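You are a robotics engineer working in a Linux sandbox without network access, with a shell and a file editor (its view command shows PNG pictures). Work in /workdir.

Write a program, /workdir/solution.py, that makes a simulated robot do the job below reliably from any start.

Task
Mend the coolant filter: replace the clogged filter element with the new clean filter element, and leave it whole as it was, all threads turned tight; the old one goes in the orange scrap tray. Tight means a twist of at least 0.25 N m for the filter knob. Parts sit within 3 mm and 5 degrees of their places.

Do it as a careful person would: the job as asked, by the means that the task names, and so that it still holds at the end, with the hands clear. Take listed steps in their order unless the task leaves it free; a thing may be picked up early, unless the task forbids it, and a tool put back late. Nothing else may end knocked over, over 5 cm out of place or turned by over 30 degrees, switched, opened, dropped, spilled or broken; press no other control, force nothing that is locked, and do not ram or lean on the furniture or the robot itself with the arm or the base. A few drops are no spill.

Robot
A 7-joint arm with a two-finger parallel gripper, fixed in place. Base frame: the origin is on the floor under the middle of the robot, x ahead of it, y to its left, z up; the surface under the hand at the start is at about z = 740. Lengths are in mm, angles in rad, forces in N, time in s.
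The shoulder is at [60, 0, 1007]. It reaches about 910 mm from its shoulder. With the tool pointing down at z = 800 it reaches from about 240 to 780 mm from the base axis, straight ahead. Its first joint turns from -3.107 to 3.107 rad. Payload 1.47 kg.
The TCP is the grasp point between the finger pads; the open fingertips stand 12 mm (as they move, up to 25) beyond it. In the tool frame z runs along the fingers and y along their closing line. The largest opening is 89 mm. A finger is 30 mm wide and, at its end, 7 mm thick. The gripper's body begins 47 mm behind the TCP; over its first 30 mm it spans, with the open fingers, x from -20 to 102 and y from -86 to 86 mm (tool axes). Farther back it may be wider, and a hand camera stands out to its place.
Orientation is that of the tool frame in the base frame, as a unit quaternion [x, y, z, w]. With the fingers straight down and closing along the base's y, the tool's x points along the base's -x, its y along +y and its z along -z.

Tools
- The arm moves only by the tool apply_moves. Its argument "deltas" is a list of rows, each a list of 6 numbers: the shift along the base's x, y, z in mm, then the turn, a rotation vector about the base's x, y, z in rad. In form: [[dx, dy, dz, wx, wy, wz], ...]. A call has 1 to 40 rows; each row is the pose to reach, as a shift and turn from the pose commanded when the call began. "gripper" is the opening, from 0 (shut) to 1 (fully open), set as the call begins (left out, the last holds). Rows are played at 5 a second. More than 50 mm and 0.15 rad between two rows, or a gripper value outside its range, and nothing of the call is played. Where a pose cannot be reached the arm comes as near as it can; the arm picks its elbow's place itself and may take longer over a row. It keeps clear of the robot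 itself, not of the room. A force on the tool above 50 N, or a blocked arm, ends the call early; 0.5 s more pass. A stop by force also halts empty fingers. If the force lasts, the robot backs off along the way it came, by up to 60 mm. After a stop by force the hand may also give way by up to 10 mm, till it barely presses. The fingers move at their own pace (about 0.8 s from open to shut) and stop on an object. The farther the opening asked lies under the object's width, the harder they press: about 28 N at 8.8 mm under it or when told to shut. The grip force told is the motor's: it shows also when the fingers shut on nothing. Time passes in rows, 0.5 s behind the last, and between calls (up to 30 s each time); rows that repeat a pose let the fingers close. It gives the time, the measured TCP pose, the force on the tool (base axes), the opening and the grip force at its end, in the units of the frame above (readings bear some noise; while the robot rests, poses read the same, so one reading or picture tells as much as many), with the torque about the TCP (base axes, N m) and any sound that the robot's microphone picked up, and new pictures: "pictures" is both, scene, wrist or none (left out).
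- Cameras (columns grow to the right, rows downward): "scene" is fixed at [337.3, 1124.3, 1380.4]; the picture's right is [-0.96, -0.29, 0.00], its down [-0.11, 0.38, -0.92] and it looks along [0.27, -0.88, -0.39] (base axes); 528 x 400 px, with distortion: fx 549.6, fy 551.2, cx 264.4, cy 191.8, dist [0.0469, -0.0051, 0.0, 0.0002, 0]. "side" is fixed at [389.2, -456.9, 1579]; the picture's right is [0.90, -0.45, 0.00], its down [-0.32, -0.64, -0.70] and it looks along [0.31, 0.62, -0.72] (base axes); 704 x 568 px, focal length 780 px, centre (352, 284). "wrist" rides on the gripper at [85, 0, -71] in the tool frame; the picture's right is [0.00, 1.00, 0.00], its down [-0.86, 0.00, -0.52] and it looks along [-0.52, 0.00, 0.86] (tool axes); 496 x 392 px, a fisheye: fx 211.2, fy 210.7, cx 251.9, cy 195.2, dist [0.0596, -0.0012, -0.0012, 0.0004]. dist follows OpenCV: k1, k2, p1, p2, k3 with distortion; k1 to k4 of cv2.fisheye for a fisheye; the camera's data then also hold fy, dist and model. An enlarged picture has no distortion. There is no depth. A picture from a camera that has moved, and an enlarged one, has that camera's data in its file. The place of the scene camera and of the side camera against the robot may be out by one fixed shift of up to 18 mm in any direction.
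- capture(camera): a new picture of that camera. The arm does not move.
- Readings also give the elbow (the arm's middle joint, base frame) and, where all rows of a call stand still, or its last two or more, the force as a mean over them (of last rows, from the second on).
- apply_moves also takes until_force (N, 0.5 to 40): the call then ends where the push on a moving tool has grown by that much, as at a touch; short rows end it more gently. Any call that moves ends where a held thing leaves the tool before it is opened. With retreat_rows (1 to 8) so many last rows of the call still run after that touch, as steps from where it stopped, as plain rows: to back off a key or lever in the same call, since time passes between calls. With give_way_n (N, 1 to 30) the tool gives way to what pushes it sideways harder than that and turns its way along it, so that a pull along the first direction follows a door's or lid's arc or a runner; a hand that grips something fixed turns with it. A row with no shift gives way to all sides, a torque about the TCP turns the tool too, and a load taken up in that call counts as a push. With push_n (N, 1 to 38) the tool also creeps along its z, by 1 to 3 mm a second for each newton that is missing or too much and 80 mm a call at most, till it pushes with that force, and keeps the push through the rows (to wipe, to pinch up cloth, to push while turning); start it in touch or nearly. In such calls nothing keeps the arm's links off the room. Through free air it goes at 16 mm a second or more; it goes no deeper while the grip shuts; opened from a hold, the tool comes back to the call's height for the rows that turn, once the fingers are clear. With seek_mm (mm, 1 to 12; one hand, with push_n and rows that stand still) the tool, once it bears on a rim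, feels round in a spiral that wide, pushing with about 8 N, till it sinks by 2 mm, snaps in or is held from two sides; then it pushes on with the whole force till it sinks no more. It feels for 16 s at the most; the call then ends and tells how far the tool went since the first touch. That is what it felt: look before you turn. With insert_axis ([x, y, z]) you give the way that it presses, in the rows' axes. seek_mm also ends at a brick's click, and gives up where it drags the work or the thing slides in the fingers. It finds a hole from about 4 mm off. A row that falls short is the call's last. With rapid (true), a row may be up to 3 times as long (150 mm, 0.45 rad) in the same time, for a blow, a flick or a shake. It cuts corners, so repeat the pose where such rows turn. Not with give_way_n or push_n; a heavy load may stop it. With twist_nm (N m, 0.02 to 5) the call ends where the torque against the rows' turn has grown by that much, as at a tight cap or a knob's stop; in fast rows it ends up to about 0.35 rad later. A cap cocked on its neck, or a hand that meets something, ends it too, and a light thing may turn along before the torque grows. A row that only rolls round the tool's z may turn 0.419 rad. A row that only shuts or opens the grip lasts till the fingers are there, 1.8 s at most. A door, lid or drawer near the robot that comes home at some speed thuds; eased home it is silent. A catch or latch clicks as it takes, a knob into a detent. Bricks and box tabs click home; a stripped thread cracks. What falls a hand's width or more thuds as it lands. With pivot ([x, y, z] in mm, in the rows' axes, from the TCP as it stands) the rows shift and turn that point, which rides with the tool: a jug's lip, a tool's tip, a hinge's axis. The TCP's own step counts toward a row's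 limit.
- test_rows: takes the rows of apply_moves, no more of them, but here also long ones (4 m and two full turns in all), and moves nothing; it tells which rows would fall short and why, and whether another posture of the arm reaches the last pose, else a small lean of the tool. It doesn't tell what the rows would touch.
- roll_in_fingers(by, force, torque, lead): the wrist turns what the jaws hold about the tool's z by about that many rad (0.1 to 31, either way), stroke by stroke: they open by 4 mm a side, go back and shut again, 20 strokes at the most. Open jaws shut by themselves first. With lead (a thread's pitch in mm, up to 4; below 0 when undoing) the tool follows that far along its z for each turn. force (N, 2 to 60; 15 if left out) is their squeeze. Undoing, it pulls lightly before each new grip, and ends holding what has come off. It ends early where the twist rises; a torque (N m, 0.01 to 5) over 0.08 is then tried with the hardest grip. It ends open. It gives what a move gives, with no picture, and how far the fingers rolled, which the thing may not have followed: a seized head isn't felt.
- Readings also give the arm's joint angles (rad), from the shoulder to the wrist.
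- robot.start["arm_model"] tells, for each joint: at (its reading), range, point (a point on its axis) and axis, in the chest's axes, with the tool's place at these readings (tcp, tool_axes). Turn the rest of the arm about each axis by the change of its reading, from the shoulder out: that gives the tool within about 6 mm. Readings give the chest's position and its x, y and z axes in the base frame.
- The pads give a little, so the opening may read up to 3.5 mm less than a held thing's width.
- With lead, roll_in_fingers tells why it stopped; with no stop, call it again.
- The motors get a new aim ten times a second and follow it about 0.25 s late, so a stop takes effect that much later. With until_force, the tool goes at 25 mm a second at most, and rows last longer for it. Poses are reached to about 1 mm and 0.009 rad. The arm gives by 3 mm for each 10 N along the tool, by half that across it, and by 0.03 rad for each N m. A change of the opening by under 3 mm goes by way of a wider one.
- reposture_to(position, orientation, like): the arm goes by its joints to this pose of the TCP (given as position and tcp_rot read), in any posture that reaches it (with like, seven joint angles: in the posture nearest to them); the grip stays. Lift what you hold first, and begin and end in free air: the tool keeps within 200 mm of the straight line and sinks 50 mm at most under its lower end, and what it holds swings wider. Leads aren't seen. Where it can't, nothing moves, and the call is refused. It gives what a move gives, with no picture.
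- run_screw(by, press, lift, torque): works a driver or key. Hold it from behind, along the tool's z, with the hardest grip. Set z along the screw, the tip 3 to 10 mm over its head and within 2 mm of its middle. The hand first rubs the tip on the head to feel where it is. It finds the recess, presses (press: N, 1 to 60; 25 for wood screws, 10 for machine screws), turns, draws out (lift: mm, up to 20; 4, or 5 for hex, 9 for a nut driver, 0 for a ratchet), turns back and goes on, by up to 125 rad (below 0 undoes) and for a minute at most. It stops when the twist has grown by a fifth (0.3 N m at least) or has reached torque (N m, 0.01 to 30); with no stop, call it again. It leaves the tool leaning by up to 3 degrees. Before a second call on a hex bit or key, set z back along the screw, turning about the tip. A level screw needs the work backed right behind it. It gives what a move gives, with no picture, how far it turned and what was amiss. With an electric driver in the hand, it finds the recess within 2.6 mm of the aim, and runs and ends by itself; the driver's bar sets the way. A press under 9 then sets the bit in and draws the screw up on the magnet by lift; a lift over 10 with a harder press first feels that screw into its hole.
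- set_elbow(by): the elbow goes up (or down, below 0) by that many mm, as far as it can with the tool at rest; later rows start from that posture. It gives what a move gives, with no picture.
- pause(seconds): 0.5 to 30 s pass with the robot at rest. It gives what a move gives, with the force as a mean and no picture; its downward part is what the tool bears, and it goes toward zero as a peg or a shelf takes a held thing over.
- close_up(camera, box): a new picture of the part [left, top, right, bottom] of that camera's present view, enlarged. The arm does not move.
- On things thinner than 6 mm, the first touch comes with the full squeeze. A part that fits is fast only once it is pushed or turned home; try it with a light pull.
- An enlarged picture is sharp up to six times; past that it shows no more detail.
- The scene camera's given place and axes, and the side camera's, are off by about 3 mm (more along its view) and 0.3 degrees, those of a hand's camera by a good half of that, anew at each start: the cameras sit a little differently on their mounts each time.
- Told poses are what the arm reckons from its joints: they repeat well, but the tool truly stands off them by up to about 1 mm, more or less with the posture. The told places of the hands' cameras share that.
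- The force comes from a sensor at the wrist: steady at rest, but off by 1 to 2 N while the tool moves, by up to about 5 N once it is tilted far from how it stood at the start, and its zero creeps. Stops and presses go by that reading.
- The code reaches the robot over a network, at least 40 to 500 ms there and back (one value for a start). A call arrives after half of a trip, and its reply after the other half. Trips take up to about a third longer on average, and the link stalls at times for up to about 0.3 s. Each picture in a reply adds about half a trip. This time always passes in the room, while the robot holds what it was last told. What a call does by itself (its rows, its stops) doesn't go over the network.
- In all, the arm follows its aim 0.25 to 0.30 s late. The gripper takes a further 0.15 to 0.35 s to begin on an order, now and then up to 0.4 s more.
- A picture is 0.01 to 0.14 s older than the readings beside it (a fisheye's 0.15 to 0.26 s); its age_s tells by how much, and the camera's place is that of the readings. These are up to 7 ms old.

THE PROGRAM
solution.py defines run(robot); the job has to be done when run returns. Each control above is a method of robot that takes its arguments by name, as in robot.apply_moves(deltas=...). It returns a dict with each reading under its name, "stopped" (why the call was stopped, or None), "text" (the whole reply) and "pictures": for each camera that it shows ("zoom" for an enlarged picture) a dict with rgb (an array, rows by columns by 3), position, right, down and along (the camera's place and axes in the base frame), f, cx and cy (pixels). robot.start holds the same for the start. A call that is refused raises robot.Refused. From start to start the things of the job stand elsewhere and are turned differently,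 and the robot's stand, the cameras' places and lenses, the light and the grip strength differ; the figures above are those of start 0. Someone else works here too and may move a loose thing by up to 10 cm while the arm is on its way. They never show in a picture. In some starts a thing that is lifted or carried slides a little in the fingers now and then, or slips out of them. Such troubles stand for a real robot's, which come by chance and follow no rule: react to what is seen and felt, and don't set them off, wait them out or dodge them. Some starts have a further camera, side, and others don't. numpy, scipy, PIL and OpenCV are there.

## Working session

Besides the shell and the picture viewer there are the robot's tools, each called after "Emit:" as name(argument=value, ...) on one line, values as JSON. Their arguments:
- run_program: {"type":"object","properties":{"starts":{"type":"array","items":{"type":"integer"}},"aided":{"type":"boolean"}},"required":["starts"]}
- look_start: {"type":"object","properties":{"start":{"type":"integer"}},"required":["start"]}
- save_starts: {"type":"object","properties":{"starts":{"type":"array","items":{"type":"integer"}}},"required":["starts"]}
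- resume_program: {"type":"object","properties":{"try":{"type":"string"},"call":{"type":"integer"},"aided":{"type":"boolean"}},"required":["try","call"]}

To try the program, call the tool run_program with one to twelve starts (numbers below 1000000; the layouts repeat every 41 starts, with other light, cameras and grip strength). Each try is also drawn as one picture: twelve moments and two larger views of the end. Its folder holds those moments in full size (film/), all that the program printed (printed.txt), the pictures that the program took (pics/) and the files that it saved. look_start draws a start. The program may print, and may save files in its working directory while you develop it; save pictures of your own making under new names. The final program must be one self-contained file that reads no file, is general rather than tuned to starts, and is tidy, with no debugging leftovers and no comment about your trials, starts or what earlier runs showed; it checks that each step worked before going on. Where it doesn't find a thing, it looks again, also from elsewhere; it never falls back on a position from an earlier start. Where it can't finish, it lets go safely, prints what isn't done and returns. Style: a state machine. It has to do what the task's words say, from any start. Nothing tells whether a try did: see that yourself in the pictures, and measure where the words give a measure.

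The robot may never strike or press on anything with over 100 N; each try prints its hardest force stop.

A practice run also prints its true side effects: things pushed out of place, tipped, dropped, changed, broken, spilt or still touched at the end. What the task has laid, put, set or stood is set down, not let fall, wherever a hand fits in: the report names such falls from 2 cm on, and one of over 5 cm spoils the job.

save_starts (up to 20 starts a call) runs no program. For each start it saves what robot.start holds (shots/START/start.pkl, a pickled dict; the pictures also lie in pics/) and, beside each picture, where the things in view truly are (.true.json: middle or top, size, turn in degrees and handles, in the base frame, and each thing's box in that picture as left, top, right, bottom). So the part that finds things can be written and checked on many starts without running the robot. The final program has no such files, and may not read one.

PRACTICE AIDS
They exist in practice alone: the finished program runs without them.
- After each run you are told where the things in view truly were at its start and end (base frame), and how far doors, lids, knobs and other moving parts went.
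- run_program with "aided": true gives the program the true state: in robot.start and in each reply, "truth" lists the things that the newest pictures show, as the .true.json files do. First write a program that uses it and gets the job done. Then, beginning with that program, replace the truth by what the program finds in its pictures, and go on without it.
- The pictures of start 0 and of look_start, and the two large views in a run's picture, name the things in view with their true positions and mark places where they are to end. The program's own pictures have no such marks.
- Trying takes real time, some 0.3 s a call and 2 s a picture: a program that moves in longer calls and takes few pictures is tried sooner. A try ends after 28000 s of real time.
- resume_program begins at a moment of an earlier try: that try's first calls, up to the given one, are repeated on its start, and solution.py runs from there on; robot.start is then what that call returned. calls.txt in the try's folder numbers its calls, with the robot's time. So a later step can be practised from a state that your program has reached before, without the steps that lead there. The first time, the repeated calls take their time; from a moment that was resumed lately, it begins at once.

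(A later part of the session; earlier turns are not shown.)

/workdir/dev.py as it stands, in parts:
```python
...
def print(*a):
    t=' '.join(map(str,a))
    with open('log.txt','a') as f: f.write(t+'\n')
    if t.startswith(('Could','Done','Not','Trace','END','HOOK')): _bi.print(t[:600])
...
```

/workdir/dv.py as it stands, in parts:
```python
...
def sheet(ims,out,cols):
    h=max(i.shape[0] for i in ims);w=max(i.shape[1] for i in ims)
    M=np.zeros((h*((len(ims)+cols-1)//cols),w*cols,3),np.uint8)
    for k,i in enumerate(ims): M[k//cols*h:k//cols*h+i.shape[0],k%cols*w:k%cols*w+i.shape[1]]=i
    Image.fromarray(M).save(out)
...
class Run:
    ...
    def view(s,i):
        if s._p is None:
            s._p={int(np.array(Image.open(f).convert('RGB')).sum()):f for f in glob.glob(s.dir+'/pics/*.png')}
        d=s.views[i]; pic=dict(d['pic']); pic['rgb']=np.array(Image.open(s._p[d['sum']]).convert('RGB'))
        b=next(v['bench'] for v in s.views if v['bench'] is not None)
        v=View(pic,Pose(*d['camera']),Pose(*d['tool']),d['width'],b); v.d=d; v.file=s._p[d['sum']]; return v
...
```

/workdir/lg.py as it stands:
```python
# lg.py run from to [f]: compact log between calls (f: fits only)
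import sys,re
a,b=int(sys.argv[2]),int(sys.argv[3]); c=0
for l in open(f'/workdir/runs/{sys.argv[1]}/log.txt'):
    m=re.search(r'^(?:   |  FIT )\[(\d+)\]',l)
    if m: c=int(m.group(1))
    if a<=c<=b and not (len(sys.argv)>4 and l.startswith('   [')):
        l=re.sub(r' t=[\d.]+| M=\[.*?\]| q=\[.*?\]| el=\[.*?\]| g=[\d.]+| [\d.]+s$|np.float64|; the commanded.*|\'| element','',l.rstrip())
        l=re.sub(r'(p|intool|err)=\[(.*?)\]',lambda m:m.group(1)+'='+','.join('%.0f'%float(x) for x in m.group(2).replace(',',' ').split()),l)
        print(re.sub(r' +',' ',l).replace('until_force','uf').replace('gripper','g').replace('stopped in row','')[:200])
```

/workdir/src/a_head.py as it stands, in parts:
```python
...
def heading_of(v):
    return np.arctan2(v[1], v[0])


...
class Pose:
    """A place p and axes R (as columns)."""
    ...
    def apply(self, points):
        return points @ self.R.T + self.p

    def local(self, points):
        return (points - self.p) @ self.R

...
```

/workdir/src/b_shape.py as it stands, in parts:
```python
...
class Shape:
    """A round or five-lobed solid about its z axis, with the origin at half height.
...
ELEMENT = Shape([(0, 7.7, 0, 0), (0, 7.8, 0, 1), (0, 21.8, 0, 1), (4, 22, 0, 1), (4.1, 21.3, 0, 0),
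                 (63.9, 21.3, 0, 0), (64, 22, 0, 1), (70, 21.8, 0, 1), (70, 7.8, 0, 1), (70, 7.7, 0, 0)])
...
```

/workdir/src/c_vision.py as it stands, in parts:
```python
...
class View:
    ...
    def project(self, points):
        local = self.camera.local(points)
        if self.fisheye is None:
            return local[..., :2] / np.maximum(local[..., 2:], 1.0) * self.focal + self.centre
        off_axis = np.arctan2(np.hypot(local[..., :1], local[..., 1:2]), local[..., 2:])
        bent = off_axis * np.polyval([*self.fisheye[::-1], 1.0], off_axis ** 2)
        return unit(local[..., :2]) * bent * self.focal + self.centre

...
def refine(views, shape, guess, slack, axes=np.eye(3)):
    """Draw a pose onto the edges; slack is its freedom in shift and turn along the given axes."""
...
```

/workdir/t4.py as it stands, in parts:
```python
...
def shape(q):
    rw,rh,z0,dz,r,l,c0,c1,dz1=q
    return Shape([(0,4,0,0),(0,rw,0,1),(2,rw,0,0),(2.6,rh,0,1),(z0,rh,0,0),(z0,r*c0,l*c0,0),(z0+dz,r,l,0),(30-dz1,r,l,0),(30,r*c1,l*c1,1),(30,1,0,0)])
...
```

Emit:
run_program(starts=[59,49], aided=true)

```text
start 59: the program ran to its end; ended at 138 s after 66 calls; force stops 0; side effects: none; picture: runs/016_start59/film.png
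truly, at the start (base frame, mm): clean filter element middle [485.0, -239.0, 775.0], turned 54.0 degrees; filter bowl middle [630.0, -20.0, 817.0], turned -90.0 degrees; filter knob middle [629.0, -20.0, 873.0], turned -90.0 degrees; orange scrap tray top [498.0, 225.0, 744.0], turned -107.0 degrees
truly, at the end (base frame, mm): clean filter element middle [485.0, -239.0, 775.0], turned 54.0 degrees; filter bowl middle [630.0, -20.0, 817.0], turned -90.0 degrees; filter knob middle [629.0, -20.0, 873.0], turned -90.0 degrees; orange scrap tray top [498.0, 225.0, 744.0], turned -107.0 degrees; filter leaflet middle [881.0, -139.0, 873.0], turned -80.0 degrees; scrap tray middle [498.0, 225.0, 757.0], turned -107.0 degrees
 0.34  1.16 -1.79] [221.0, 60.1, 1250.1] [630.82 -19.16 817.42]
HOOK  set_elbow 150 [-2.7  -0.43  2.57  1.66  0.25  1.14 -1.73] [218.9, 43.0, 1255.0] [630.9, -19.2, 929.8] chest axes: [[1.0, 0.0, 0.0], [0.0, 1.0, 0.0], [0.0, 0.0, 1.0]]
HOOK elbow [-2.7  -0.42  2.57  1.67  0.25  1.12 -1.73] [216.2, 43.0, 1257.0] [630.41 -19.03 817.59]
HOOK   at (484, -237) [-2.73 -0.33  2.17  2.12  0.36  0.86 -1.83] [189.1, 9.8, 1275.0]
HOOK (484, -237) [-2.55 -0.48  2.37  1.66  0.36  1.16 -1.8 ] [220.2, 63.9, 1249.9] [630.61 -19.35 817.43]
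HOOK  set_elbow 150 [-2.68 -0.43  2.54  1.66  0.27  1.13 -1.74] [218.0, 46.1, 1254.9] [630.7, -19.7, 930.6] chest axes: [[1.0, 0.0, 0.0], [0.0, 1.0, 0.0], [0.0, 0.0, 1.0]]
HOOK elbow [-2.67 -0.43  2.53  1.67  0.26  1.12 -1.74] [217.1, 47.0, 1255.9] [630.49 -19.25 817.61]
HOOK   at (400, 0) [-2.45  0.34  2.44  2.64 -0.31  0.79 -1.32] [34.9, -65.0, 1296.0]
HOOK (400, 0) [-2.57 -0.47  2.4   1.66  0.34  1.15 -1.8 ] [221.2, 60.9, 1250.0] [630.68 -19.42 817.93]
HOOK  set_elbow 150 [-2.73 -0.42  2.61  1.66  0.23  1.13 -1.72] [218.2, 40.1, 1255.9] [630.8, -19.5, 929.7] chest axes: [[1.0, 0.0, 0.0], [0.0, 1.0, 0.0], [0.0, 0.0, 1.0]]
HOOK elbow [-2.73 -0.42  2.61  1.66  0.23  1.13 -1.72] [218.2, 40.1, 1255.9] [630.7  -19.36 817.5 ]
HOOK   rolled [-2.22 -0.88  1.76  1.61  0.88  1.4   1.97]
HOOK rolled [-2.59 -0.46  2.43  1.66  0.32  1.14 -1.78] [219.0, 57.0, 1251.9] [630.5  -19.22 817.37]
HOOK   rolled [-2.22 -0.88  1.76  1.61  0.88  1.4   1.98]
HOOK rolled [-2.57 -0.47  2.41  1.66  0.34  1.14 -1.79] [219.1, 60.0, 1251.0] [630.56 -19.09 817.43]
HOOK   rolled [-2.22 -0.88  1.76  1.61  0.88  1.4   1.97]
HOOK rolled [-2.58 -0.46  2.42  1.66  0.33  1.14 -1.78] [219.1, 58.8, 1252.0] [630.67 -19.28 817.35]
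HOOK  set_elbow 150 [-2.79 -0.4   2.68  1.67  0.19  1.12 -1.7 ] [216.0, 32.9, 1257.9] [630.4, -19.5, 930.3] chest axes: [[1.0, 0.0, 0.0], [0.0, 1.0, 0.0], [0.0, 0.0, 1.0]]
HOOK elbow [-2.78 -0.4   2.68  1.67  0.2   1.12 -1.7 ] [216.0, 32.9, 1257.9] [630.63 -19.31 817.14]
HOOK rep time: 135.8
position: [630.8, -20.2, 1049.3]
tcp_rot: [0.72, 0.694, -0.001, -0.001]
force: [0.3, -0.1, 0.0]
moment: [0.03, 0.04, 0.0]
width: 88.8
grasp_force: 0.0
joint angles: [-0.047, 0.337, 0.014, 1.372, -0.003, 1.438, -1.566]
elbow: [206.2, -6.1, 1265.9]
chest position: [0.1, 0.2, 1006.9]
chest axes: [[1.0, 0.0, 0.0], [0.0, 1.0, 0.0], [0.0, 0.0, 1.0]]
HOOK reposture [-0.05  0.37  0.02  1.66 -0.01  1.11 -1.56] [215.1, -7.1, 1260.9] [629.65 -19.4  814.47]
END REMOVE_KNOB {}

start 49: the program ran to its end; ended at 819 s after 386 calls; force stops 0; side effects: none; picture: runs/016_start49/film.png
truly, at the start (base frame, mm): clean filter element middle [644.0, -111.0, 775.0], turned 95.0 degrees; filter bowl middle [730.0, -20.0, 817.0], turned -90.0 degrees; filter knob middle [729.0, -20.0, 873.0], turned -90.0 degrees; orange scrap tray top [607.0, 224.0, 744.0], turned -85.0 degrees
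truly, at the end (base frame, mm): clean filter element middle [644.0, -111.0, 775.0], turned 95.0 degrees; filter bowl middle [730.0, -20.0, 817.0], turned -90.0 degrees; filter knob middle [729.0, -20.0, 873.0], turned -90.0 degrees; orange scrap tray top [607.0, 224.0, 744.0], turned -85.0 degrees; filter leaflet middle [964.0, 35.0, 873.0], turned -109.0 degrees; scrap tray middle [607.0, 224.0, 757.0], turned -85.0 degrees
OOK   at (500, 230) [-2.1  -0.26  2.56  2.09  0.2   0.84 -1.71] [145.1, 87.0, 1278.6]
HOOK (500, 230) [-2.83 -0.88  2.46  0.99  0.51  1.42 -1.79] [309.1, 47.0, 1163.1] [730.19 -19.72 817.36]
HOOK  set_elbow 150 [-3.04 -0.79  2.9   1.01  0.18  1.36 -1.65] [303.9, 12.9, 1177.0] [729.6, -19.7, 930.8] chest axes: [[1.0, 0.0, 0.0], [0.0, 1.0, 0.0], [0.0, 0.0, 1.0]]
HOOK elbow [-3.04 -0.79  2.89  1.02  0.18  1.35 -1.65] [303.9, 12.9, 1177.0] [730.06 -19.9  817.71]
HOOK   at (484, -237) [-2.73 -0.33  2.17  2.13  0.36  0.86 -1.83] [190.0, 10.0, 1275.0]
HOOK (484, -237) [-2.83 -0.88  2.46  1.    0.51  1.42 -1.79] [309.1, 47.0, 1163.1] [729.79 -19.74 817.51]
HOOK  set_elbow 150 [-2.85 -0.86  2.53  1.    0.46  1.4  -1.77] [308.1, 41.8, 1166.0] [730.2, -20.2, 929.7] chest axes: [[1.0, 0.0, 0.0], [0.0, 1.0, 0.0], [0.0, 0.0, 1.0]]
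HOOK elbow [-2.85 -0.85  2.52  1.01  0.46  1.4  -1.77] [307.1, 43.0, 1166.8] [729.84 -20.04 816.88]
HOOK   at (400, 0) [-2.32  0.39  2.31  2.64 -0.4   0.81 -1.26] [35.2, -83.8, 1292.0]
HOOK (400, 0) [-2.8  -0.9   2.39  1.    0.57  1.44 -1.82] [310.0, 51.9, 1160.1] [730.11 -19.84 817.46]
HOOK  set_elbow 150 [-3.04 -0.79  2.91  1.02  0.17  1.35 -1.65] [303.9, 12.1, 1177.0] [729.5, -20.1, 930.2] chest axes: [[1.0, 0.0, 0.0], [0.0, 1.0, 0.0], [0.0, 0.0, 1.0]]
HOOK elbow [-3.04 -0.78  2.9   1.03  0.17  1.34 -1.64] [303.0, 13.0, 1177.9] [729.6  -20.01 817.42]
HOOK   rolled [-2.66 -1.06  1.97  0.97  0.93  1.56  2.15]
HOOK rolled [-2.83 -0.87  2.47  1.    0.5   1.41 -1.78] [307.9, 47.1, 1163.9] [729.68 -19.92 817.33]
HOOK   rolled [-2.66 -1.08  1.93  0.96  0.97  1.58  2.14]
HOOK rolled [-2.81 -0.88  2.43  1.    0.53  1.42 -1.79] [309.0, 50.2, 1163.2] [729.7  -20.05 817.29]
HOOK   rolled [-2.65 -1.09  1.9   0.96  1.    1.59  2.13]
HOOK rolled [-2.8  -0.89  2.41  1.    0.55  1.42 -1.8 ] [308.8, 51.0, 1161.2] [729.95 -19.93 817.23]
HOOK  set_elbow 150 [-2.86 -0.85  2.55  1.    0.44  1.4  -1.76] [308.0, 41.1, 1167.0] [730.0, -20.1, 930.4] chest axes: [[1.0, 0.0, 0.0], [0.0, 1.0, 0.0], [0.0, 0.0, 1.0]]
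HOOK elbow [-2.86 -0.85  2.55  1.01  0.44  1.39 -1.76] [307.0, 40.9, 1167.1] [729.91 -20.1  817.45]
Could not unscrew the knob and set it aside: the arm fell short of a pose
Not done: unscrew the knob and set it aside; lift off the bowl; put the clogged element in the scrap tray; fit the clean element; put the bowl back; start the knob on its thread; screw the knob down; make sure that the knob is tight; look the work over
END REMOVE_KNOB {'REMOVE_KNOB': 8}
```

```bash
cd /workdir && grep -m1 -B12 "fell short" runs/016_start49/log.txt | cut -c1-420; grep -E "^   \[" runs/016_start59/log.txt | head -9 | sed 's/F=.*q=/q=/' | cut -c1-200
```

```text
   [56] t=124.6 12  p=[730.1, -20.4, 930.0] F=[-0.1, 0.2, -0.3] M=[-0.02, -0.01, 0.0] w=88.8 g=0.0 q=[-2.7, -1.1, 1.9, 1.0, 1.0, 1.6, 2.1] el=[320.0, 80.0, 1127.0] q7=2.136
HOOK   rolled [-2.66 -1.09  1.92  0.96  0.99  1.59  2.14]
   [57] t=130.1 24  p=[729.8, -20.5, 929.9] F=[-0.3, 0.1, -0.2] M=[-0.01, -0.02, 0.0] w=88.8 g=0.0 q=[-2.7, -1.0, 2.2, 1.0, 0.7, 1.5, -0.6] el=[313.0, 63.0, 1151.0] q7=-0.625
   [58] t=133.3 12  p=[729.5, -19.6, 929.7] F=[0.0, 0.1, -0.3] M=[0.0, 0.0, -0.01] w=88.8 g=0.0 q=[-2.8, -0.9, 2.4, 1.0, 0.6, 1.4, -1.8] el=[310.0, 52.0, 1160.0] q7=-1.799
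  FIT [59] filter n=1 p=[730.1  -20.05 817.6 ] ax=[-0. -0.  1.] tilt=0.3 sup=0.92 col=0.99 intool=[  0.17   0.78 112.47] lean=-0.3 err=[ 0.1  -0.05  0.6 ] ttilt=0 0.3s
HOOK rolled [-2.8  -0.9   2.4   0.99  0.56  1.43 -1.8 ] [310.0, 51.9, 1160.1] [730.1  -20.05 817.6 ]
   [60] t=135.3 set_elbow {'by': 150} p=[730.0, -19.6, 930.4] F=[-0.2, 0.1, -0.2] M=[-0.01, -0.02, 0.01] w=88.8 g=0.1 q=[-3.0, -0.8, 2.9, 1.0, 0.2, 1.4, -1.6] el=[305.0, 12.0, 1176.0] q7=-1.639 out of reach, approached as far as the arm can: row 1
HOOK  set_elbow 150 [-3.04 -0.79  2.9   1.01  0.17  1.36 -1.64] [305.1, 11.9, 1175.9] [730.0, -19.6, 930.4] chest axes: [[1.0, 0.0, 0.0], [0.0, 1.0, 0.0], [0.0, 0.0, 1.0]]
   [61] t=136.4 2  p=[729.6, -20.1, 929.8] F=[-0.2, 0.1, -0.2] M=[0.0, -0.02, -0.01] w=88.8 g=0.0 q=[-3.0, -0.8, 2.9, 1.0, 0.2, 1.3, -1.7] el=[303.0, 12.0, 1179.0] q7=-1.656
  FIT [62] filter n=1 p=[729.76 -20.11 817.4 ] ax=[-0. -0.  1.] tilt=0.2 sup=0.91 col=1.00 intool=[ -0.11   0.09 112.49] lean=-0.0 err=[-0.24 -0.11  0.4 ] ttilt=0 0.3s
HOOK elbow [-3.04 -0.78  2.9   1.03  0.18  1.34 -1.66] [303.0, 12.0, 1179.0] [729.76 -20.11 817.4 ]
   [63] t=138.8 7  p=[729.0, -20.2, 1024.0] F=[0.1, 0.3, -0.3] M=[-0.02, 0.02, 0.0] w=88.8 g=0.1 q=[-3.1, -1.0, 2.6, 0.4, 0.4, 1.8, -1.7] el=[331.0, -3.0, 1131.0] q7=-1.669 out of reach, approached as far as the arm can: row 5 (row 5: joint 1 at its end (1 is at the shoulder); short by 15.0 mm and 0.0 rad)
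Could not unscrew the knob and set it aside: the arm fell short of a pose
   [1] t=5.7 25 {'gripper': 1.0} p=[437.8, 23.0, 1146.3] q=[-1.3, -1.1, 0.6, 2.2, 1.0, 1.6, -0.5] el=[29.0, 248.0, 1168.0] q7=-0.464
   [2] t=7.3 5 {'gripper': 1.0} p=[453.8, 36.1, 1145.6] q=[-1.3, -1.2, 0.7, 2.2, 1.1, 1.5, -0.8] el=[27.0, 254.0, 1159.0] q7=-0.805
   [6] t=16.3 24 {'gripper': 1.0} p=[628.4, -18.4, 928.0] q=[-2.2, -1.3, 1.4, 1.6, 1.3, 1.7, 1.7] el=[267.0, 191.0, 1102.0] q7=1.724
   [8] t=20.7 16 {'gripper': 1.0} p=[628.3, -18.7, 928.2] q=[-2.2, -1.2, 1.5, 1.6, 1.2, 1.6, 0.2] el=[259.0, 186.0, 1127.0] q7=0.157
   [10] t=25.1 16 {'gripper': 1.0} p=[628.7, -18.3, 928.5] q=[-2.2, -1.0, 1.6, 1.6, 1.0, 1.5, -1.4] el=[248.0, 171.0, 1162.0] q7=-1.381
   [12] t=29.6 16 {'gripper': 1.0} p=[628.2, -18.4, 928.4] q=[-2.2, -0.8, 1.8, 1.6, 0.8, 1.3, -2.9] el=[234.0, 143.0, 1201.0] q7=-2.887
   [14] t=32.8 10 {'gripper': 1.0} p=[628.4, -18.4, 928.2] q=[-2.2, -0.9, 1.7, 1.6, 0.9, 1.4, -2.1] el=[242.0, 161.0, 1179.0] q7=-2.119
   [16] t=34.4 2  p=[630.6, -19.6, 930.1] q=[-2.2, -0.9, 1.7, 1.6, 0.9, 1.4, -2.1] el=[243.0, 159.0, 1179.0] q7=-2.119
   [18] t=36.6 set_elbow {'by': 150} p=[631.1, -19.6, 930.8] q=[-2.7, -0.4, 2.5, 1.7, 0.3, 1.1, -1.7] el=[218.0, 47.0, 1255.0] q7=-1.749 out of reach, approached as far as the arm can: row 1
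```

```bash
cd /workdir && ls runs/014_start58/pics/*.png | tail -42 | xargs -n1 basename | tr '\n' ' '; sed -n '118,150p' runs/014_start58/calls.txt | tr '\n' ';'; python3 - <<'E'
from dv import *
fs=sorted(glob.glob('/workdir/runs/014_start58/pics/*.png'))[-6:]
sheet([np.array(Image.open(f).convert('RGB')) for f in fs],'/workdir/v/a.png',3)
E
```

```text
132_zoom.png 142_zoom.png 145_zoom.png 149_zoom.png 152_zoom.png 157_zoom.png 164_wrist.png 165_zoom.png 169_zoom.png 171_zoom.png 174_zoom.png 178_zoom.png 180_wrist.png 182_zoom.png 189_zoom.png 194_zoom.png 197_zoom.png 203_wrist.png 204_zoom.png 207_zoom.png 209_zoom.png 212_zoom.png 218_wrist.png 219_zoom.png 222_zoom.png 224_zoom.png 227_zoom.png 233_wrist.png 234_zoom.png 237_zoom.png 239_zoom.png 242_zoom.png 248_wrist.png 249_zoom.png 252_zoom.png 254_zoom.png 257_zoom.png 262_wrist.png 263_zoom.png 267_zoom.png 269_zoom.png 272_zoom.png 118 405.9 s apply_moves;119 408.3 s apply_moves;120 410.2 s apply_moves;121 410.3 s close_up;122 412.2 s apply_moves;123 414.3 s apply_moves;124 414.5 s close_up;125 416.1 s apply_moves;126 418.4 s apply_moves;127 420.1 s apply_moves;128 420.3 s close_up;129 421.8 s apply_moves;130 424.9 s apply_moves;131 425.1 s close_up;132 427.4 s apply_moves;133 429.3 s apply_moves;134 431.6 s apply_moves;135 431.8 s close_up;136 434.8 s apply_moves;137 436.1 s apply_moves;138 437.4 s apply_moves;139 439.1 s apply_moves;140 440.2 s apply_moves;141 444.4 s apply_moves;142 444.5 s capture;143 445.4 s close_up;144 450.5 s apply_moves;145 452.4 s apply_moves;146 452.6 s close_up;147 454.1 s apply_moves;148 454.3 s close_up;149 455.8 s apply_moves;150 459.1 s apply_moves;
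```

View /workdir/v/a.png

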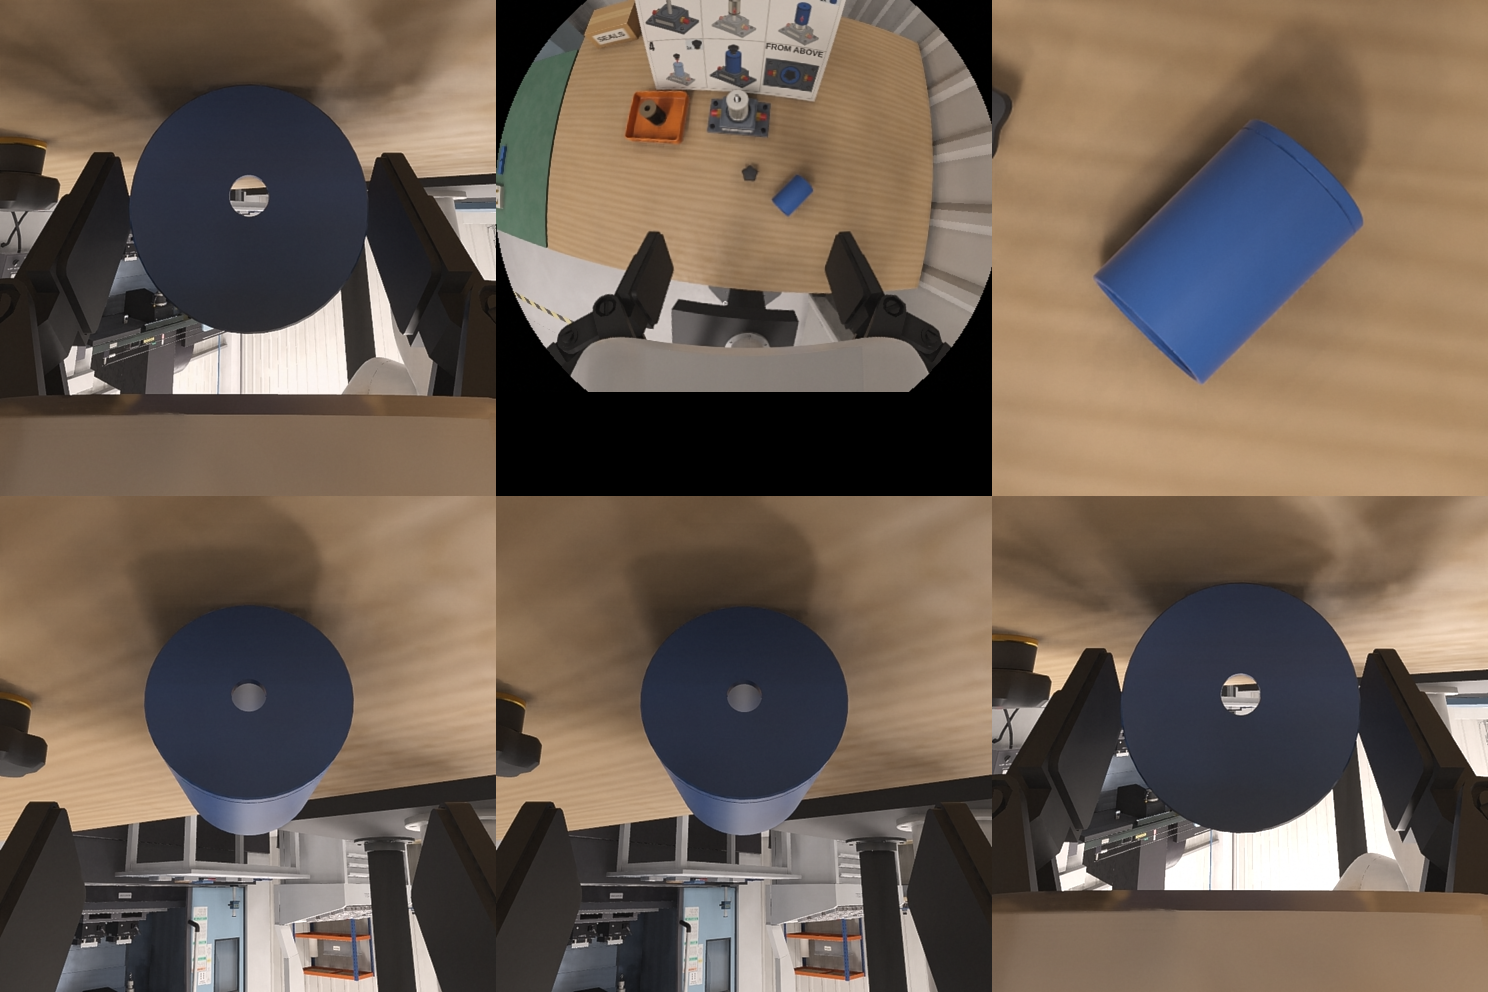

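```bash
cd /workdir && python3 lg.py 013_start43 88 150 f | sed 's/ax=\[[^]]*\]//' | cut -c1-140; echo; python3 lg.py 013_start15 109 180 f | sed 's/ax=\[[^]]*\]//'| cut -c1-140; echo;  python3 lg.py 013_start46 157 240 f | sed 's/ax=\[[^]]*\]//'| cut -c1-140
```

```text
 FIT [89] clogged n=1 p=569,184,779  tilt=0.3 sup=0.87 col=0.61 intool=0,0,86 lean=-0.5 err=0,-1,-0 ttilt=0
== FIT_ELEMENT call=89
 FIT [93] clean n=2 p=445,-83,775  tilt=179.0 sup=0.84 col=0.97 intool=-11,1,78 lean=-126.6 err=1,-0,0 ttilt=0
 FIT [96] clean n=2 p=444,-83,775  tilt=179.9 sup=0.95 col=0.91 intool=-7,-1,16 lean=-126.1 err=0,-0,-0 ttilt=0
 FIT [100] clean n=3 p=445,-83,915  tilt=179.3 sup=0.84 col=0.78 intool=-7,-0,16 lean=-126.6 err=0,-1,-0 ttilt=0
 FIT [104] clean n=3 p=481,-121,803  tilt=88.8 sup=0.93 col=0.75 intool=-7,-0,15 lean=-125.4 err=1,-0,1 ttilt=91
 FIT [110] clean n=2 p=480,-114,762  tilt=90.4 sup=0.88 col=0.88 intool=-7,-7,76 lean=54.9 err=1,-0,0 ttilt=90
 FIT [112] clean n=2 p=480,-114,762  tilt=90.5 sup=0.88 col=0.76 intool=-7,-1,77 lean=50.5 err=1,0,-0 ttilt=90
 FIT [115] clean n=2 p=480,-114,764  tilt=87.5 sup=0.77 col=0.53 intool=-8,-0,16 lean=-127.5 err=1,-0,2 ttilt=90
 FIT [119] clean n=3 p=480,-114,914  tilt=91.5 sup=0.93 col=0.55 intool=-7,-0,17 lean=-131.5 err=1,0,-1 ttilt=90
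 FIT [123] clean n=3 p=481,-120,804  tilt=85.9 sup=0.83 col=0.76 intool=-8,-1,16 lean=-127.5 err=1,-0,2 ttilt=92
 FIT [129] clean n=2 p=480,-121,762  tilt=90.5 sup=0.89 col=0.80 intool=-7,-0,77 lean=53.0 err=0,-1,0 ttilt=90
 FIT [131] clean n=2 p=480,-121,762  tilt=90.4 sup=0.89 col=0.74 intool=-8,-1,77 lean=50.4 err=-0,-1,0 ttilt=90
 FIT [134] clean n=2 p=481,-120,764  tilt=87.2 sup=0.76 col=0.53 intool=-8,-1,14 lean=-127.3 err=1,0,2 ttilt=90
 FIT [139] clean n=3 p=481,-121,914  tilt=90.3 sup=0.91 col=0.48 intool=-6,-0,16 lean=-130.4 err=0,-1,0 ttilt=90
 FIT [143] clean n=3 p=480,-120,803  tilt=88.5 sup=0.90 col=0.69 intool=-7,-1,16 lean=-128.8 err=1,-0,1 ttilt=90
 FIT [149] clean n=2 p=480,-122,762  tilt=90.5 sup=0.91 col=0.77 intool=-7,1,76 lean=51.6 err=1,-1,0 ttilt=90

HOOK dropped clean at [621.61 108.87 940.04]
Could not fit the clean: the clean slipped out of the fingers
== RECOVER call=109
== FIT_ELEMENT call=112
 TRAY None ([456.0, 244.0, 744.0], -102.0)
 FIT [115] clean n=39 p=600,36,759  tilt=88.0 sup=0.40 col=0.87 intool=-75,16,407 lean=-51.6 err=1,-0,-10 ttilt=104
 FIT [115] clean n=364 p=599,35,767  tilt=107.0 sup=0.67 col=0.92 intool=-71,16,400 lean=-127.4 err=0,-1,-2 ttilt=104
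 FIT [118] clean n=2 p=599,35,770  tilt=103.8 sup=0.81 col=0.92 intool=10,-0,73 lean=-49.8 err=-0,-1,1 ttilt=104
 FIT [120] clean n=2 p=598,35,770  tilt=103.7 sup=0.81 col=0.91 intool=7,-0,76 lean=-49.7 err=-0,-1,1 ttilt=104
 FIT [123] clean n=2 p=599,35,770  tilt=76.1 sup=0.82 col=0.97 intool=7,0,17 lean=130.1 err=-0,-1,1 ttilt=104
 FIT [128] clean n=3 p=599,35,918  tilt=74.8 sup=0.76 col=0.76 intool=7,0,16 lean=128.8 err=-0,-0,0 ttilt=104
 FIT [132] clean n=3 p=520,-60,802  tilt=90.8 sup=0.79 col=1.00 intool=7,0,16 lean=129.6 err=-0,-1,1 ttilt=89
 FIT [138] clean n=2 p=521,-60,762  tilt=90.1 sup=0.80 col=0.98 intool=7,1,75 lean=129.8 err=1,0,1 ttilt=90
 FIT [142] clean n=2 p=519,-59,762  tilt=89.9 sup=0.78 col=1.00 intool=-7,-1,76 lean=-129.9 err=-1,1,1 ttilt=90
 FIT [146] clean n=2 p=521,-61,762  tilt=89.3 sup=0.81 col=0.99 intool=5,0,75 lean=-49.2 err=1,-1,1 ttilt=90
 FIT [149] clean n=2 p=520,-60,762  tilt=90.3 sup=0.81 col=0.98 intool=7,-0,17 lean=130.4 err=0,-0,1 ttilt=90
 FIT [153] clean n=3 p=520,-60,914  tilt=89.6 sup=0.78 col=0.95 intool=7,0,17 lean=129.6 err=0,-1,0 ttilt=90
 FIT [157] clean n=3 p=540,-60,802  tilt=90.1 sup=0.79 col=0.98 intool=7,0,17 lean=129.6 err=-0,-1,-0 ttilt=90
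 FIT [163] clean n=2 p=540,-59,763  tilt=89.7 sup=0.81 col=0.97 intool=8,1,77 lean=-50.2 err=-0,-0,2 ttilt=90
 FIT [165] clean n=2 p=540,-59,763  tilt=89.8 sup=0.81 col=0.98 intool=7,0,76 lean=-49.7 err=0,-0,2 ttilt=90
 FIT [168] clean n=2 p=540,-59,762  tilt=90.6 sup=0.82 col=0.99 intool=7,-0,18 lean=130.6 err=-0,-0,1 ttilt=90
 FIT [172] clean n=3 p=540,-59,914  tilt=89.8 sup=0.81 col=0.99 intool=7,0,18 lean=129.8 err=0,-0,1 ttilt=90
 FIT [176] clean n=3 p=540,-60,802  tilt=90.2 sup=0.76 col=0.98 intool=7,0,18 lean=129.9 err=0,0,0 ttilt=90

HOOK dropped bowl at [518.4 183.31 952. ]
Could not put the bowl back: the bowl slipped out of the fingers
== RECOVER call=157
== FIT_BOWL call=160
 TRAY None ([644.0, 329.0, 744.0], -103.0)
 FIT [163] bowl n=39 p=749,273,765  tilt=90.4 sup=0.89 col=0.93 intool=73,-208,489 lean=-59.1 err=-0,-0,-2 ttilt=90
 FIT [166] bowl n=2 p=747,274,769  tilt=89.7 sup=0.82 col=0.96 intool=3,-2,66 lean=-79.7 err=-2,1,2 ttilt=90
 FIT [168] bowl n=2 p=747,274,768  tilt=89.6 sup=0.84 col=0.97 intool=4,-0,71 lean=-79.6 err=-2,1,1 ttilt=90
 FIT [171] bowl n=2 p=747,273,768  tilt=90.3 sup=0.83 col=0.82 intool=4,0,11 lean=-80.2 err=-2,0,1 ttilt=90
 FIT [175] bowl n=3 p=747,273,912  tilt=90.1 sup=0.75 col=0.82 intool=4,-0,11 lean=-80.0 err=-1,0,1 ttilt=90
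 FIT [179] bowl n=3 p=499,180,807  tilt=90.0 sup=0.73 col=0.86 intool=4,0,11 lean=-80.0 err=-2,-0,1 ttilt=90
 FIT [185] bowl n=2 p=500,180,768  tilt=89.7 sup=0.85 col=0.98 intool=4,0,72 lean=-79.7 err=-2,-0,1 ttilt=90
 FIT [189] bowl n=2 p=500,179,767  tilt=90.1 sup=0.83 col=0.99 intool=7,0,73 lean=-70.1 err=-2,-1,0 ttilt=90
 FIT [192] bowl n=2 p=500,181,768  tilt=88.7 sup=0.73 col=0.85 intool=8,-1,11 lean=-68.6 err=-2,1,1 ttilt=90
 FIT [197] bowl n=3 p=499,181,914  tilt=89.6 sup=0.81 col=0.85 intool=7,0,12 lean=-69.5 err=-1,-1,-0 ttilt=90
 FIT [201] bowl n=3 p=500,180,808  tilt=90.1 sup=0.82 col=0.85 intool=7,0,12 lean=-69.5 err=-2,-0,1 ttilt=90
 FIT [207] bowl n=2 p=500,180,767  tilt=89.7 sup=0.83 col=0.98 intool=7,0,73 lean=110.3 err=-2,-0,0 ttilt=90
 FIT [211] bowl n=2 p=500,180,767  tilt=89.7 sup=0.73 col=0.85 intool=-9,-0,75 lean=-119.6 err=-2,-0,0 ttilt=90
 FIT [215] bowl n=2 p=500,179,767  tilt=89.8 sup=0.83 col=0.98 intool=7,1,73 lean=109.7 err=-2,-1,-0 ttilt=90
 FIT [219] bowl n=2 p=500,180,768  tilt=89.3 sup=0.71 col=0.85 intool=-10,-2,74 lean=-119.2 err=-2,0,1 ttilt=90
 FIT [223] bowl n=2 p=500,179,767  tilt=90.1 sup=0.82 col=0.98 intool=7,1,74 lean=-70.1 err=-2,-1,-0 ttilt=90
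 FIT [226] bowl n=2 p=500,179,768  tilt=89.8 sup=0.89 col=0.88 intool=7,0,11 lean=-69.8 err=-2,-1,1 ttilt=90
 FIT [231] bowl n=3 p=500,179,914  tilt=89.8 sup=0.81 col=0.87 intool=7,0,12 lean=-69.7 err=-2,-0,1 ttilt=90
 FIT [235] bowl n=3 p=500,180,808  tilt=90.2 sup=0.81 col=0.87 intool=7,0,12 lean=-69.7 err=-2,-0,1 ttilt=91
```

```bash
cd /workdir && cat > t9.py <<'E'
from dv import *
ims=[]
for run,calls in (('013_start43',(93,96,112,115)),('013_start15',(115,118,138,142)),('013_start42',(122,124,132,142))):
    r=Run(run)
    for c in calls:
        f=[f for f in r.fits if f['call']==c][-1]; v=r.view(f['view']); pose=Pose(f['p'],f['R'])
        px=v.project(pose.apply(ELEMENT.vertices)); cc=(px.min(0)+px.max(0))/2; h=int((px.max(0)-px.min(0)).max()*1.15)
        im=cv2.resize(cv2.getRectSubPix((255*(v.rgb/255)**0.8).astype(np.uint8),(h,h),tuple(cc)),(380,380),interpolation=cv2.INTER_CUBIC)
        cv2.putText(im,f"{run[9:]}@{c} t{f['truth']['tilt']}",(4,16),0,0.55,(255,255,0),1); ims.append(im)
        print(f['truth'])
sheet(ims,'v/a.png',4)
E
python3 t9.py | head -4
```

```text
{'name': 'clean filter element', 'centre': [444.0, -83.0, 775.0], 'size': [44.0, 44.0, 70.0], 'yaw': -170.0, 'tilt': 0, 'foot_top_z': [740.0, 810.0]}
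{'name': 'clean filter element', 'centre': [444.0, -83.0, 775.0], 'size': [44.0, 44.0, 70.0], 'yaw': -170.0, 'tilt': 0, 'foot_top_z': [740.0, 810.0]}
{'name': 'clean filter element', 'centre': [479.0, -114.0, 762.0], 'size': [44.0, 44.0, 70.0], 'yaw': 90.0, 'tilt': 90, 'foot_top_z': [738.0, 787.0]}
{'name': 'clean filter element', 'centre': [479.0, -114.0, 762.0], 'size': [44.0, 44.0, 70.0], 'yaw': 90.0, 'tilt': 90, 'foot_top_z': [738.0, 787.0]}
```

View /workdir/v/a.png

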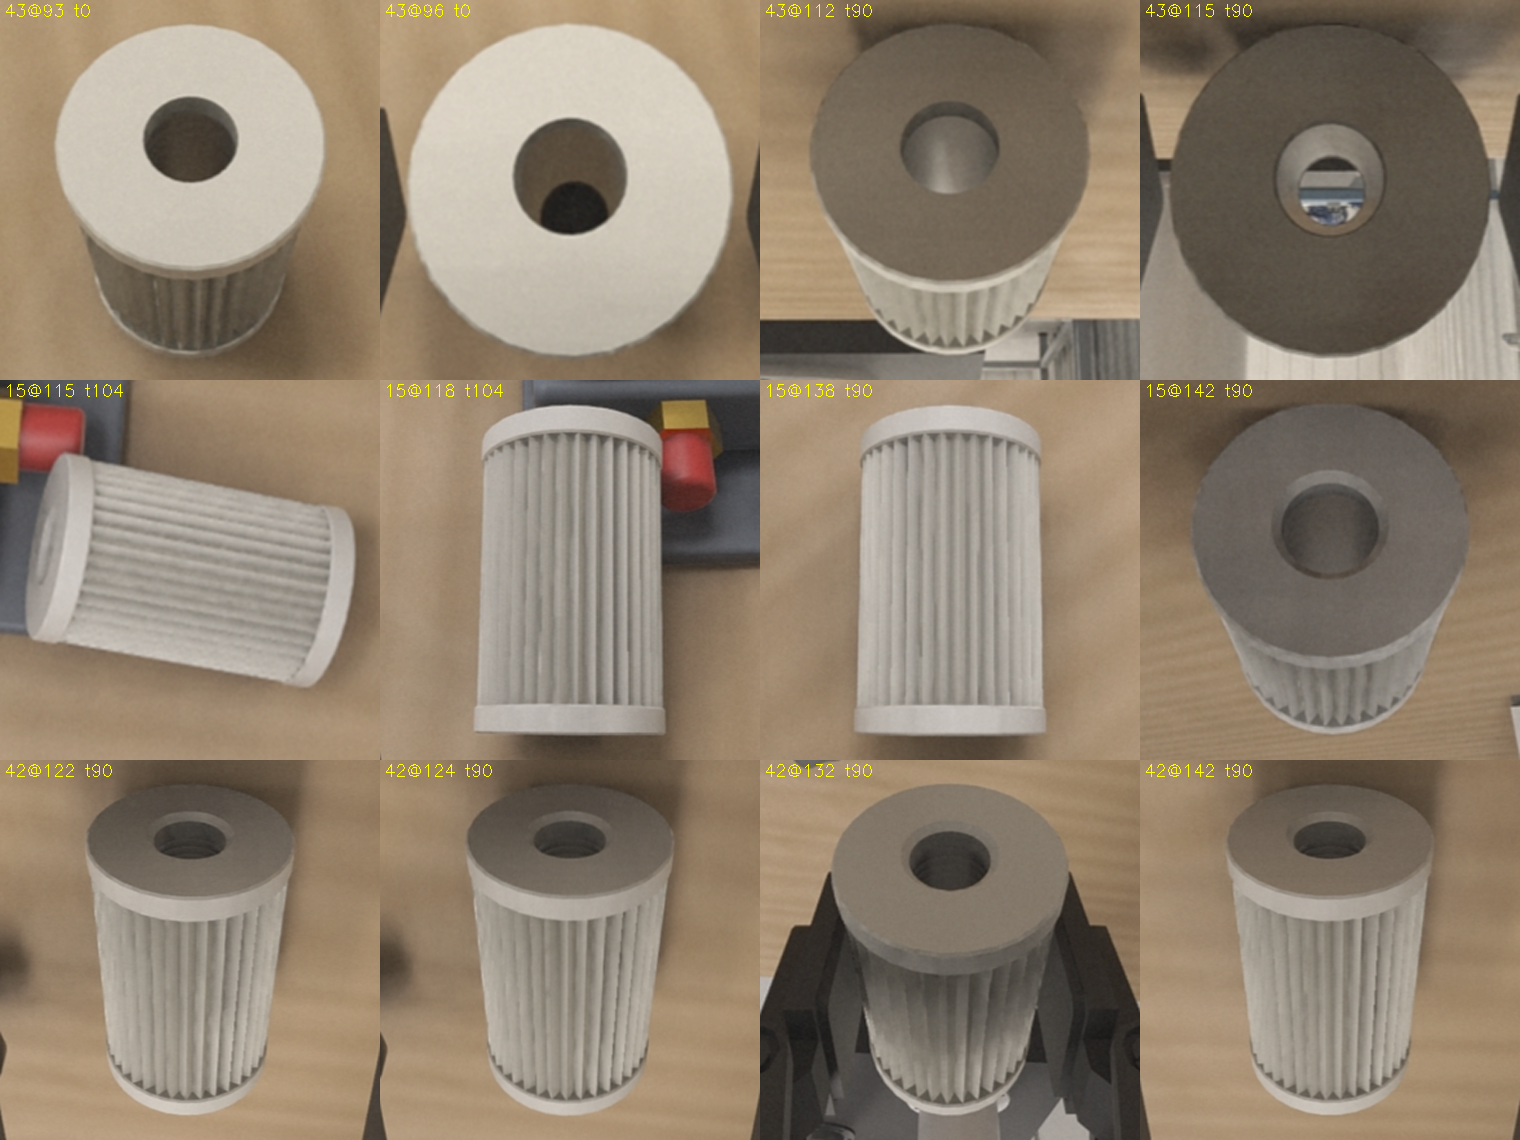

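```bash
cd /workdir && cat > t9.py <<'E'
from dv import *
import matplotlib; matplotlib.use('Agg')
E
python3 -c "import matplotlib" 2>&1; cat > t9.py <<'E'
from dv import *
OUT=Shape([(0,1,0,0),(0,21.9,0,1),(5,22,0,0),(5.1,21.3,0,0),(64.9,21.3,0,0),(65,22,0,0),(70,21.9,0,1),(70,1,0,0)])
def grey(v,pts):
    px=v.project(pts).astype(np.float32); return cv2.remap(v.rgb.mean(-1),px.reshape(1,-1,2),None,cv2.INTER_LINEAR).reshape(pts.shape[:-1])
for run,calls in (('013_start15',(118,138,146)),('013_start42',(122,132))):
    r=Run(run)
    for c in calls:
        f=[f for f in r.fits if f['call']==c][-1]; v=r.view(f['view']); pose=refine([v],OUT,Pose(f['p'],f['R']),[5,5,5,.1,.1,.1])
        e=pose.local(v.camera.p); a=heading_of(e)+np.linspace(-.6,.6,60); z=np.arange(-37,37.01,.25)
        P=np.stack([22*np.cos(a)[None]+0*z[:,None],22*np.sin(a)[None]+0*z[:,None],z[:,None]+0*a],-1); g=grey(v,pose.apply(P)).mean(1); d=np.abs(np.gradient(g))
        print(run,c,'eye z',e[2].round(),[(z[k]+35,round(d[k],1)) for k in range(1,len(z)-1) if d[k]>=d[k-1] and d[k]>d[k+1] and d[k]>2])
for run,calls in (('013_start15',(142,)),('013_start42',(122,132)),('013_start43',(93,96,112))):
    r=Run(run)
    for c in calls:
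        f=[f for f in r.fits if f['call']==c][-1]; v=r.view(f['view']); pose=refine([v],OUT,Pose(f['p'],f['R']),[5,5,5,.1,.1,.1])
        e=pose.local(v.camera.p); s=np.sign(e[2]); rr=np.arange(4,13,.125)
        for name,a0 in (('near',0),('side',1.57),('side',-1.57),('far',3.14)):
            a=heading_of(e)+a0+np.linspace(-.3,.3,20)
            P=np.stack([rr[:,None]*np.cos(a),rr[:,None]*np.sin(a),35*s+0*rr[:,None]*a],-1); g=grey(v,pose.apply(P)).mean(1); d=np.abs(np.gradient(g))
            print(run,c,name,[(rr[k],round(float(d[k]),1)) for k in range(1,len(rr)-1) if d[k]==d[max(k-4,0):k+5].max() and d[k]>.35])
E
python3 t9.py | sed 's/np.float[0-9]*//g'
```

```text
Traceback (most recent call last):
  File "<string>", line 1, in <module>
    import matplotlib
ModuleNotFoundError: No module named 'matplotlib'
013_start15 118 eye z 36.0 [((0.25), (52.0)), ((5.5), (17.0)), ((6.5), (18.4)), ((7.0), (4.5)), ((8.25), (5.1)), ((64.25), (22.8)), ((70.25), (27.0))]
013_start15 138 eye z -34.0 [((0.0), (31.6)), ((6.0), (21.9)), ((62.25), (5.7)), ((63.0), (3.3)), ((63.75), (17.2)), ((64.5), (19.5)), ((69.75), (19.0))]
013_start15 146 eye z 34.0 [((0.25), (18.6)), ((5.5), (18.9)), ((6.25), (16.4)), ((7.0), (2.8)), ((7.75), (5.2)), ((64.0), (20.5)), ((70.0), (29.1))]
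013_start42 122 eye z -113.0 [((-1.0), (12.2)), ((-0.25), (13.7)), ((5.0), (17.1)), ((60.0), (3.3)), ((61.0), (3.4)), ((63.0), (12.3)), ((64.25), (11.6)), ((69.5), (11.1))]
013_start42 132 eye z -101.0 [((-1.5), (2.8)), ((-0.25), (4.7)), ((4.75), (6.5)), ((61.25), (5.9)), ((63.25), (7.7)), ((68.25), (8.4))]
013_start15 142 near [((5.125), 0.5), ((6.25), 0.5), ((6.875), 0.7), ((8.25), 4.2), ((9.25), 6.4)]
013_start15 142 side [((4.25), 0.9), ((4.875), 0.7), ((5.625), 0.7), ((7.75), 5.4), ((9.5), 4.2)]
013_start15 142 side [((4.625), 1.3), ((6.25), 0.9), ((7.5), 6.6), ((9.25), 3.5), ((10.25), 0.4), ((11.0), 0.4)]
013_start15 142 far [((4.375), 0.4), ((5.125), 1.3), ((6.0), 2.0), ((7.125), 10.1), ((9.5), 7.6), ((10.5), 0.5), ((11.625), 0.4)]
013_start42 122 near [((5.875), 0.5), ((6.875), 1.1), ((8.5), 7.7), ((11.625), 0.4)]
013_start42 122 side [((4.875), 0.8), ((5.625), 1.1), ((7.5), 3.6), ((9.25), 0.5), ((11.0), 0.4)]
013_start42 122 side [((4.5), 0.8), ((7.125), 4.1), ((9.375), 1.1)]
013_start42 122 far [((5.875), 4.8), ((7.625), 0.5), ((9.875), 3.9)]
013_start42 132 near [((4.375), 0.5), ((5.5), 0.4), ((8.5), 12.6)]
013_start42 132 side [((5.625), 1.2), ((7.5), 6.8), ((9.25), 2.6)]
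013_start42 132 side [((5.5), 1.0), ((7.5), 8.4), ((9.125), 1.7)]
013_start42 132 far [((5.25), 0.6), ((6.625), 8.6), ((9.625), 1.2)]
013_start43 93 near [((4.5), 0.7), ((7.5), 35.7), ((9.125), 0.4), ((10.25), 0.4)]
013_start43 93 side [((4.375), 0.5), ((6.375), 1.9), ((7.625), 31.5), ((8.875), 0.4), ((10.125), 0.4), ((11.75), 0.6)]
013_start43 93 side [((4.875), 0.6), ((7.875), 26.0), ((11.625), 0.5)]
013_start43 93 far [((5.5), 1.4), ((6.875), 1.3), ((7.875), 31.5)]
013_start43 96 near [((4.875), 0.9), ((6.5), 0.5), ((8.0), 48.6), ((9.375), 0.7), ((11.0), 0.5), ((12.0), 0.6)]
013_start43 96 side [((5.75), 0.8), ((6.5), 1.6), ((7.75), 33.4), ((9.375), 0.4)]
013_start43 96 side [((5.5), 0.8), ((7.75), 29.0)]
013_start43 96 far [((6.25), 1.2), ((7.5), 39.3), ((9.625), 0.4), ((10.25), 0.4)]
013_start43 112 near [((5.5), 1.0), ((6.625), 1.1), ((7.875), 12.0), ((9.0), 0.5), ((12.375), 0.4)]
013_start43 112 side [((4.25), 1.0), ((4.875), 1.0), ((5.75), 1.3), ((7.625), 9.2), ((9.25), 0.5), ((11.375), 0.6)]
013_start43 112 side [((5.5), 1.4), ((7.0), 1.7), ((8.0), 9.3), ((10.125), 0.6), ((12.25), 0.4)]
013_start43 112 far [((5.125), 9.0), ((6.875), 0.7), ((7.875), 6.1), ((9.25), 0.4), ((11.625), 0.5)]
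```

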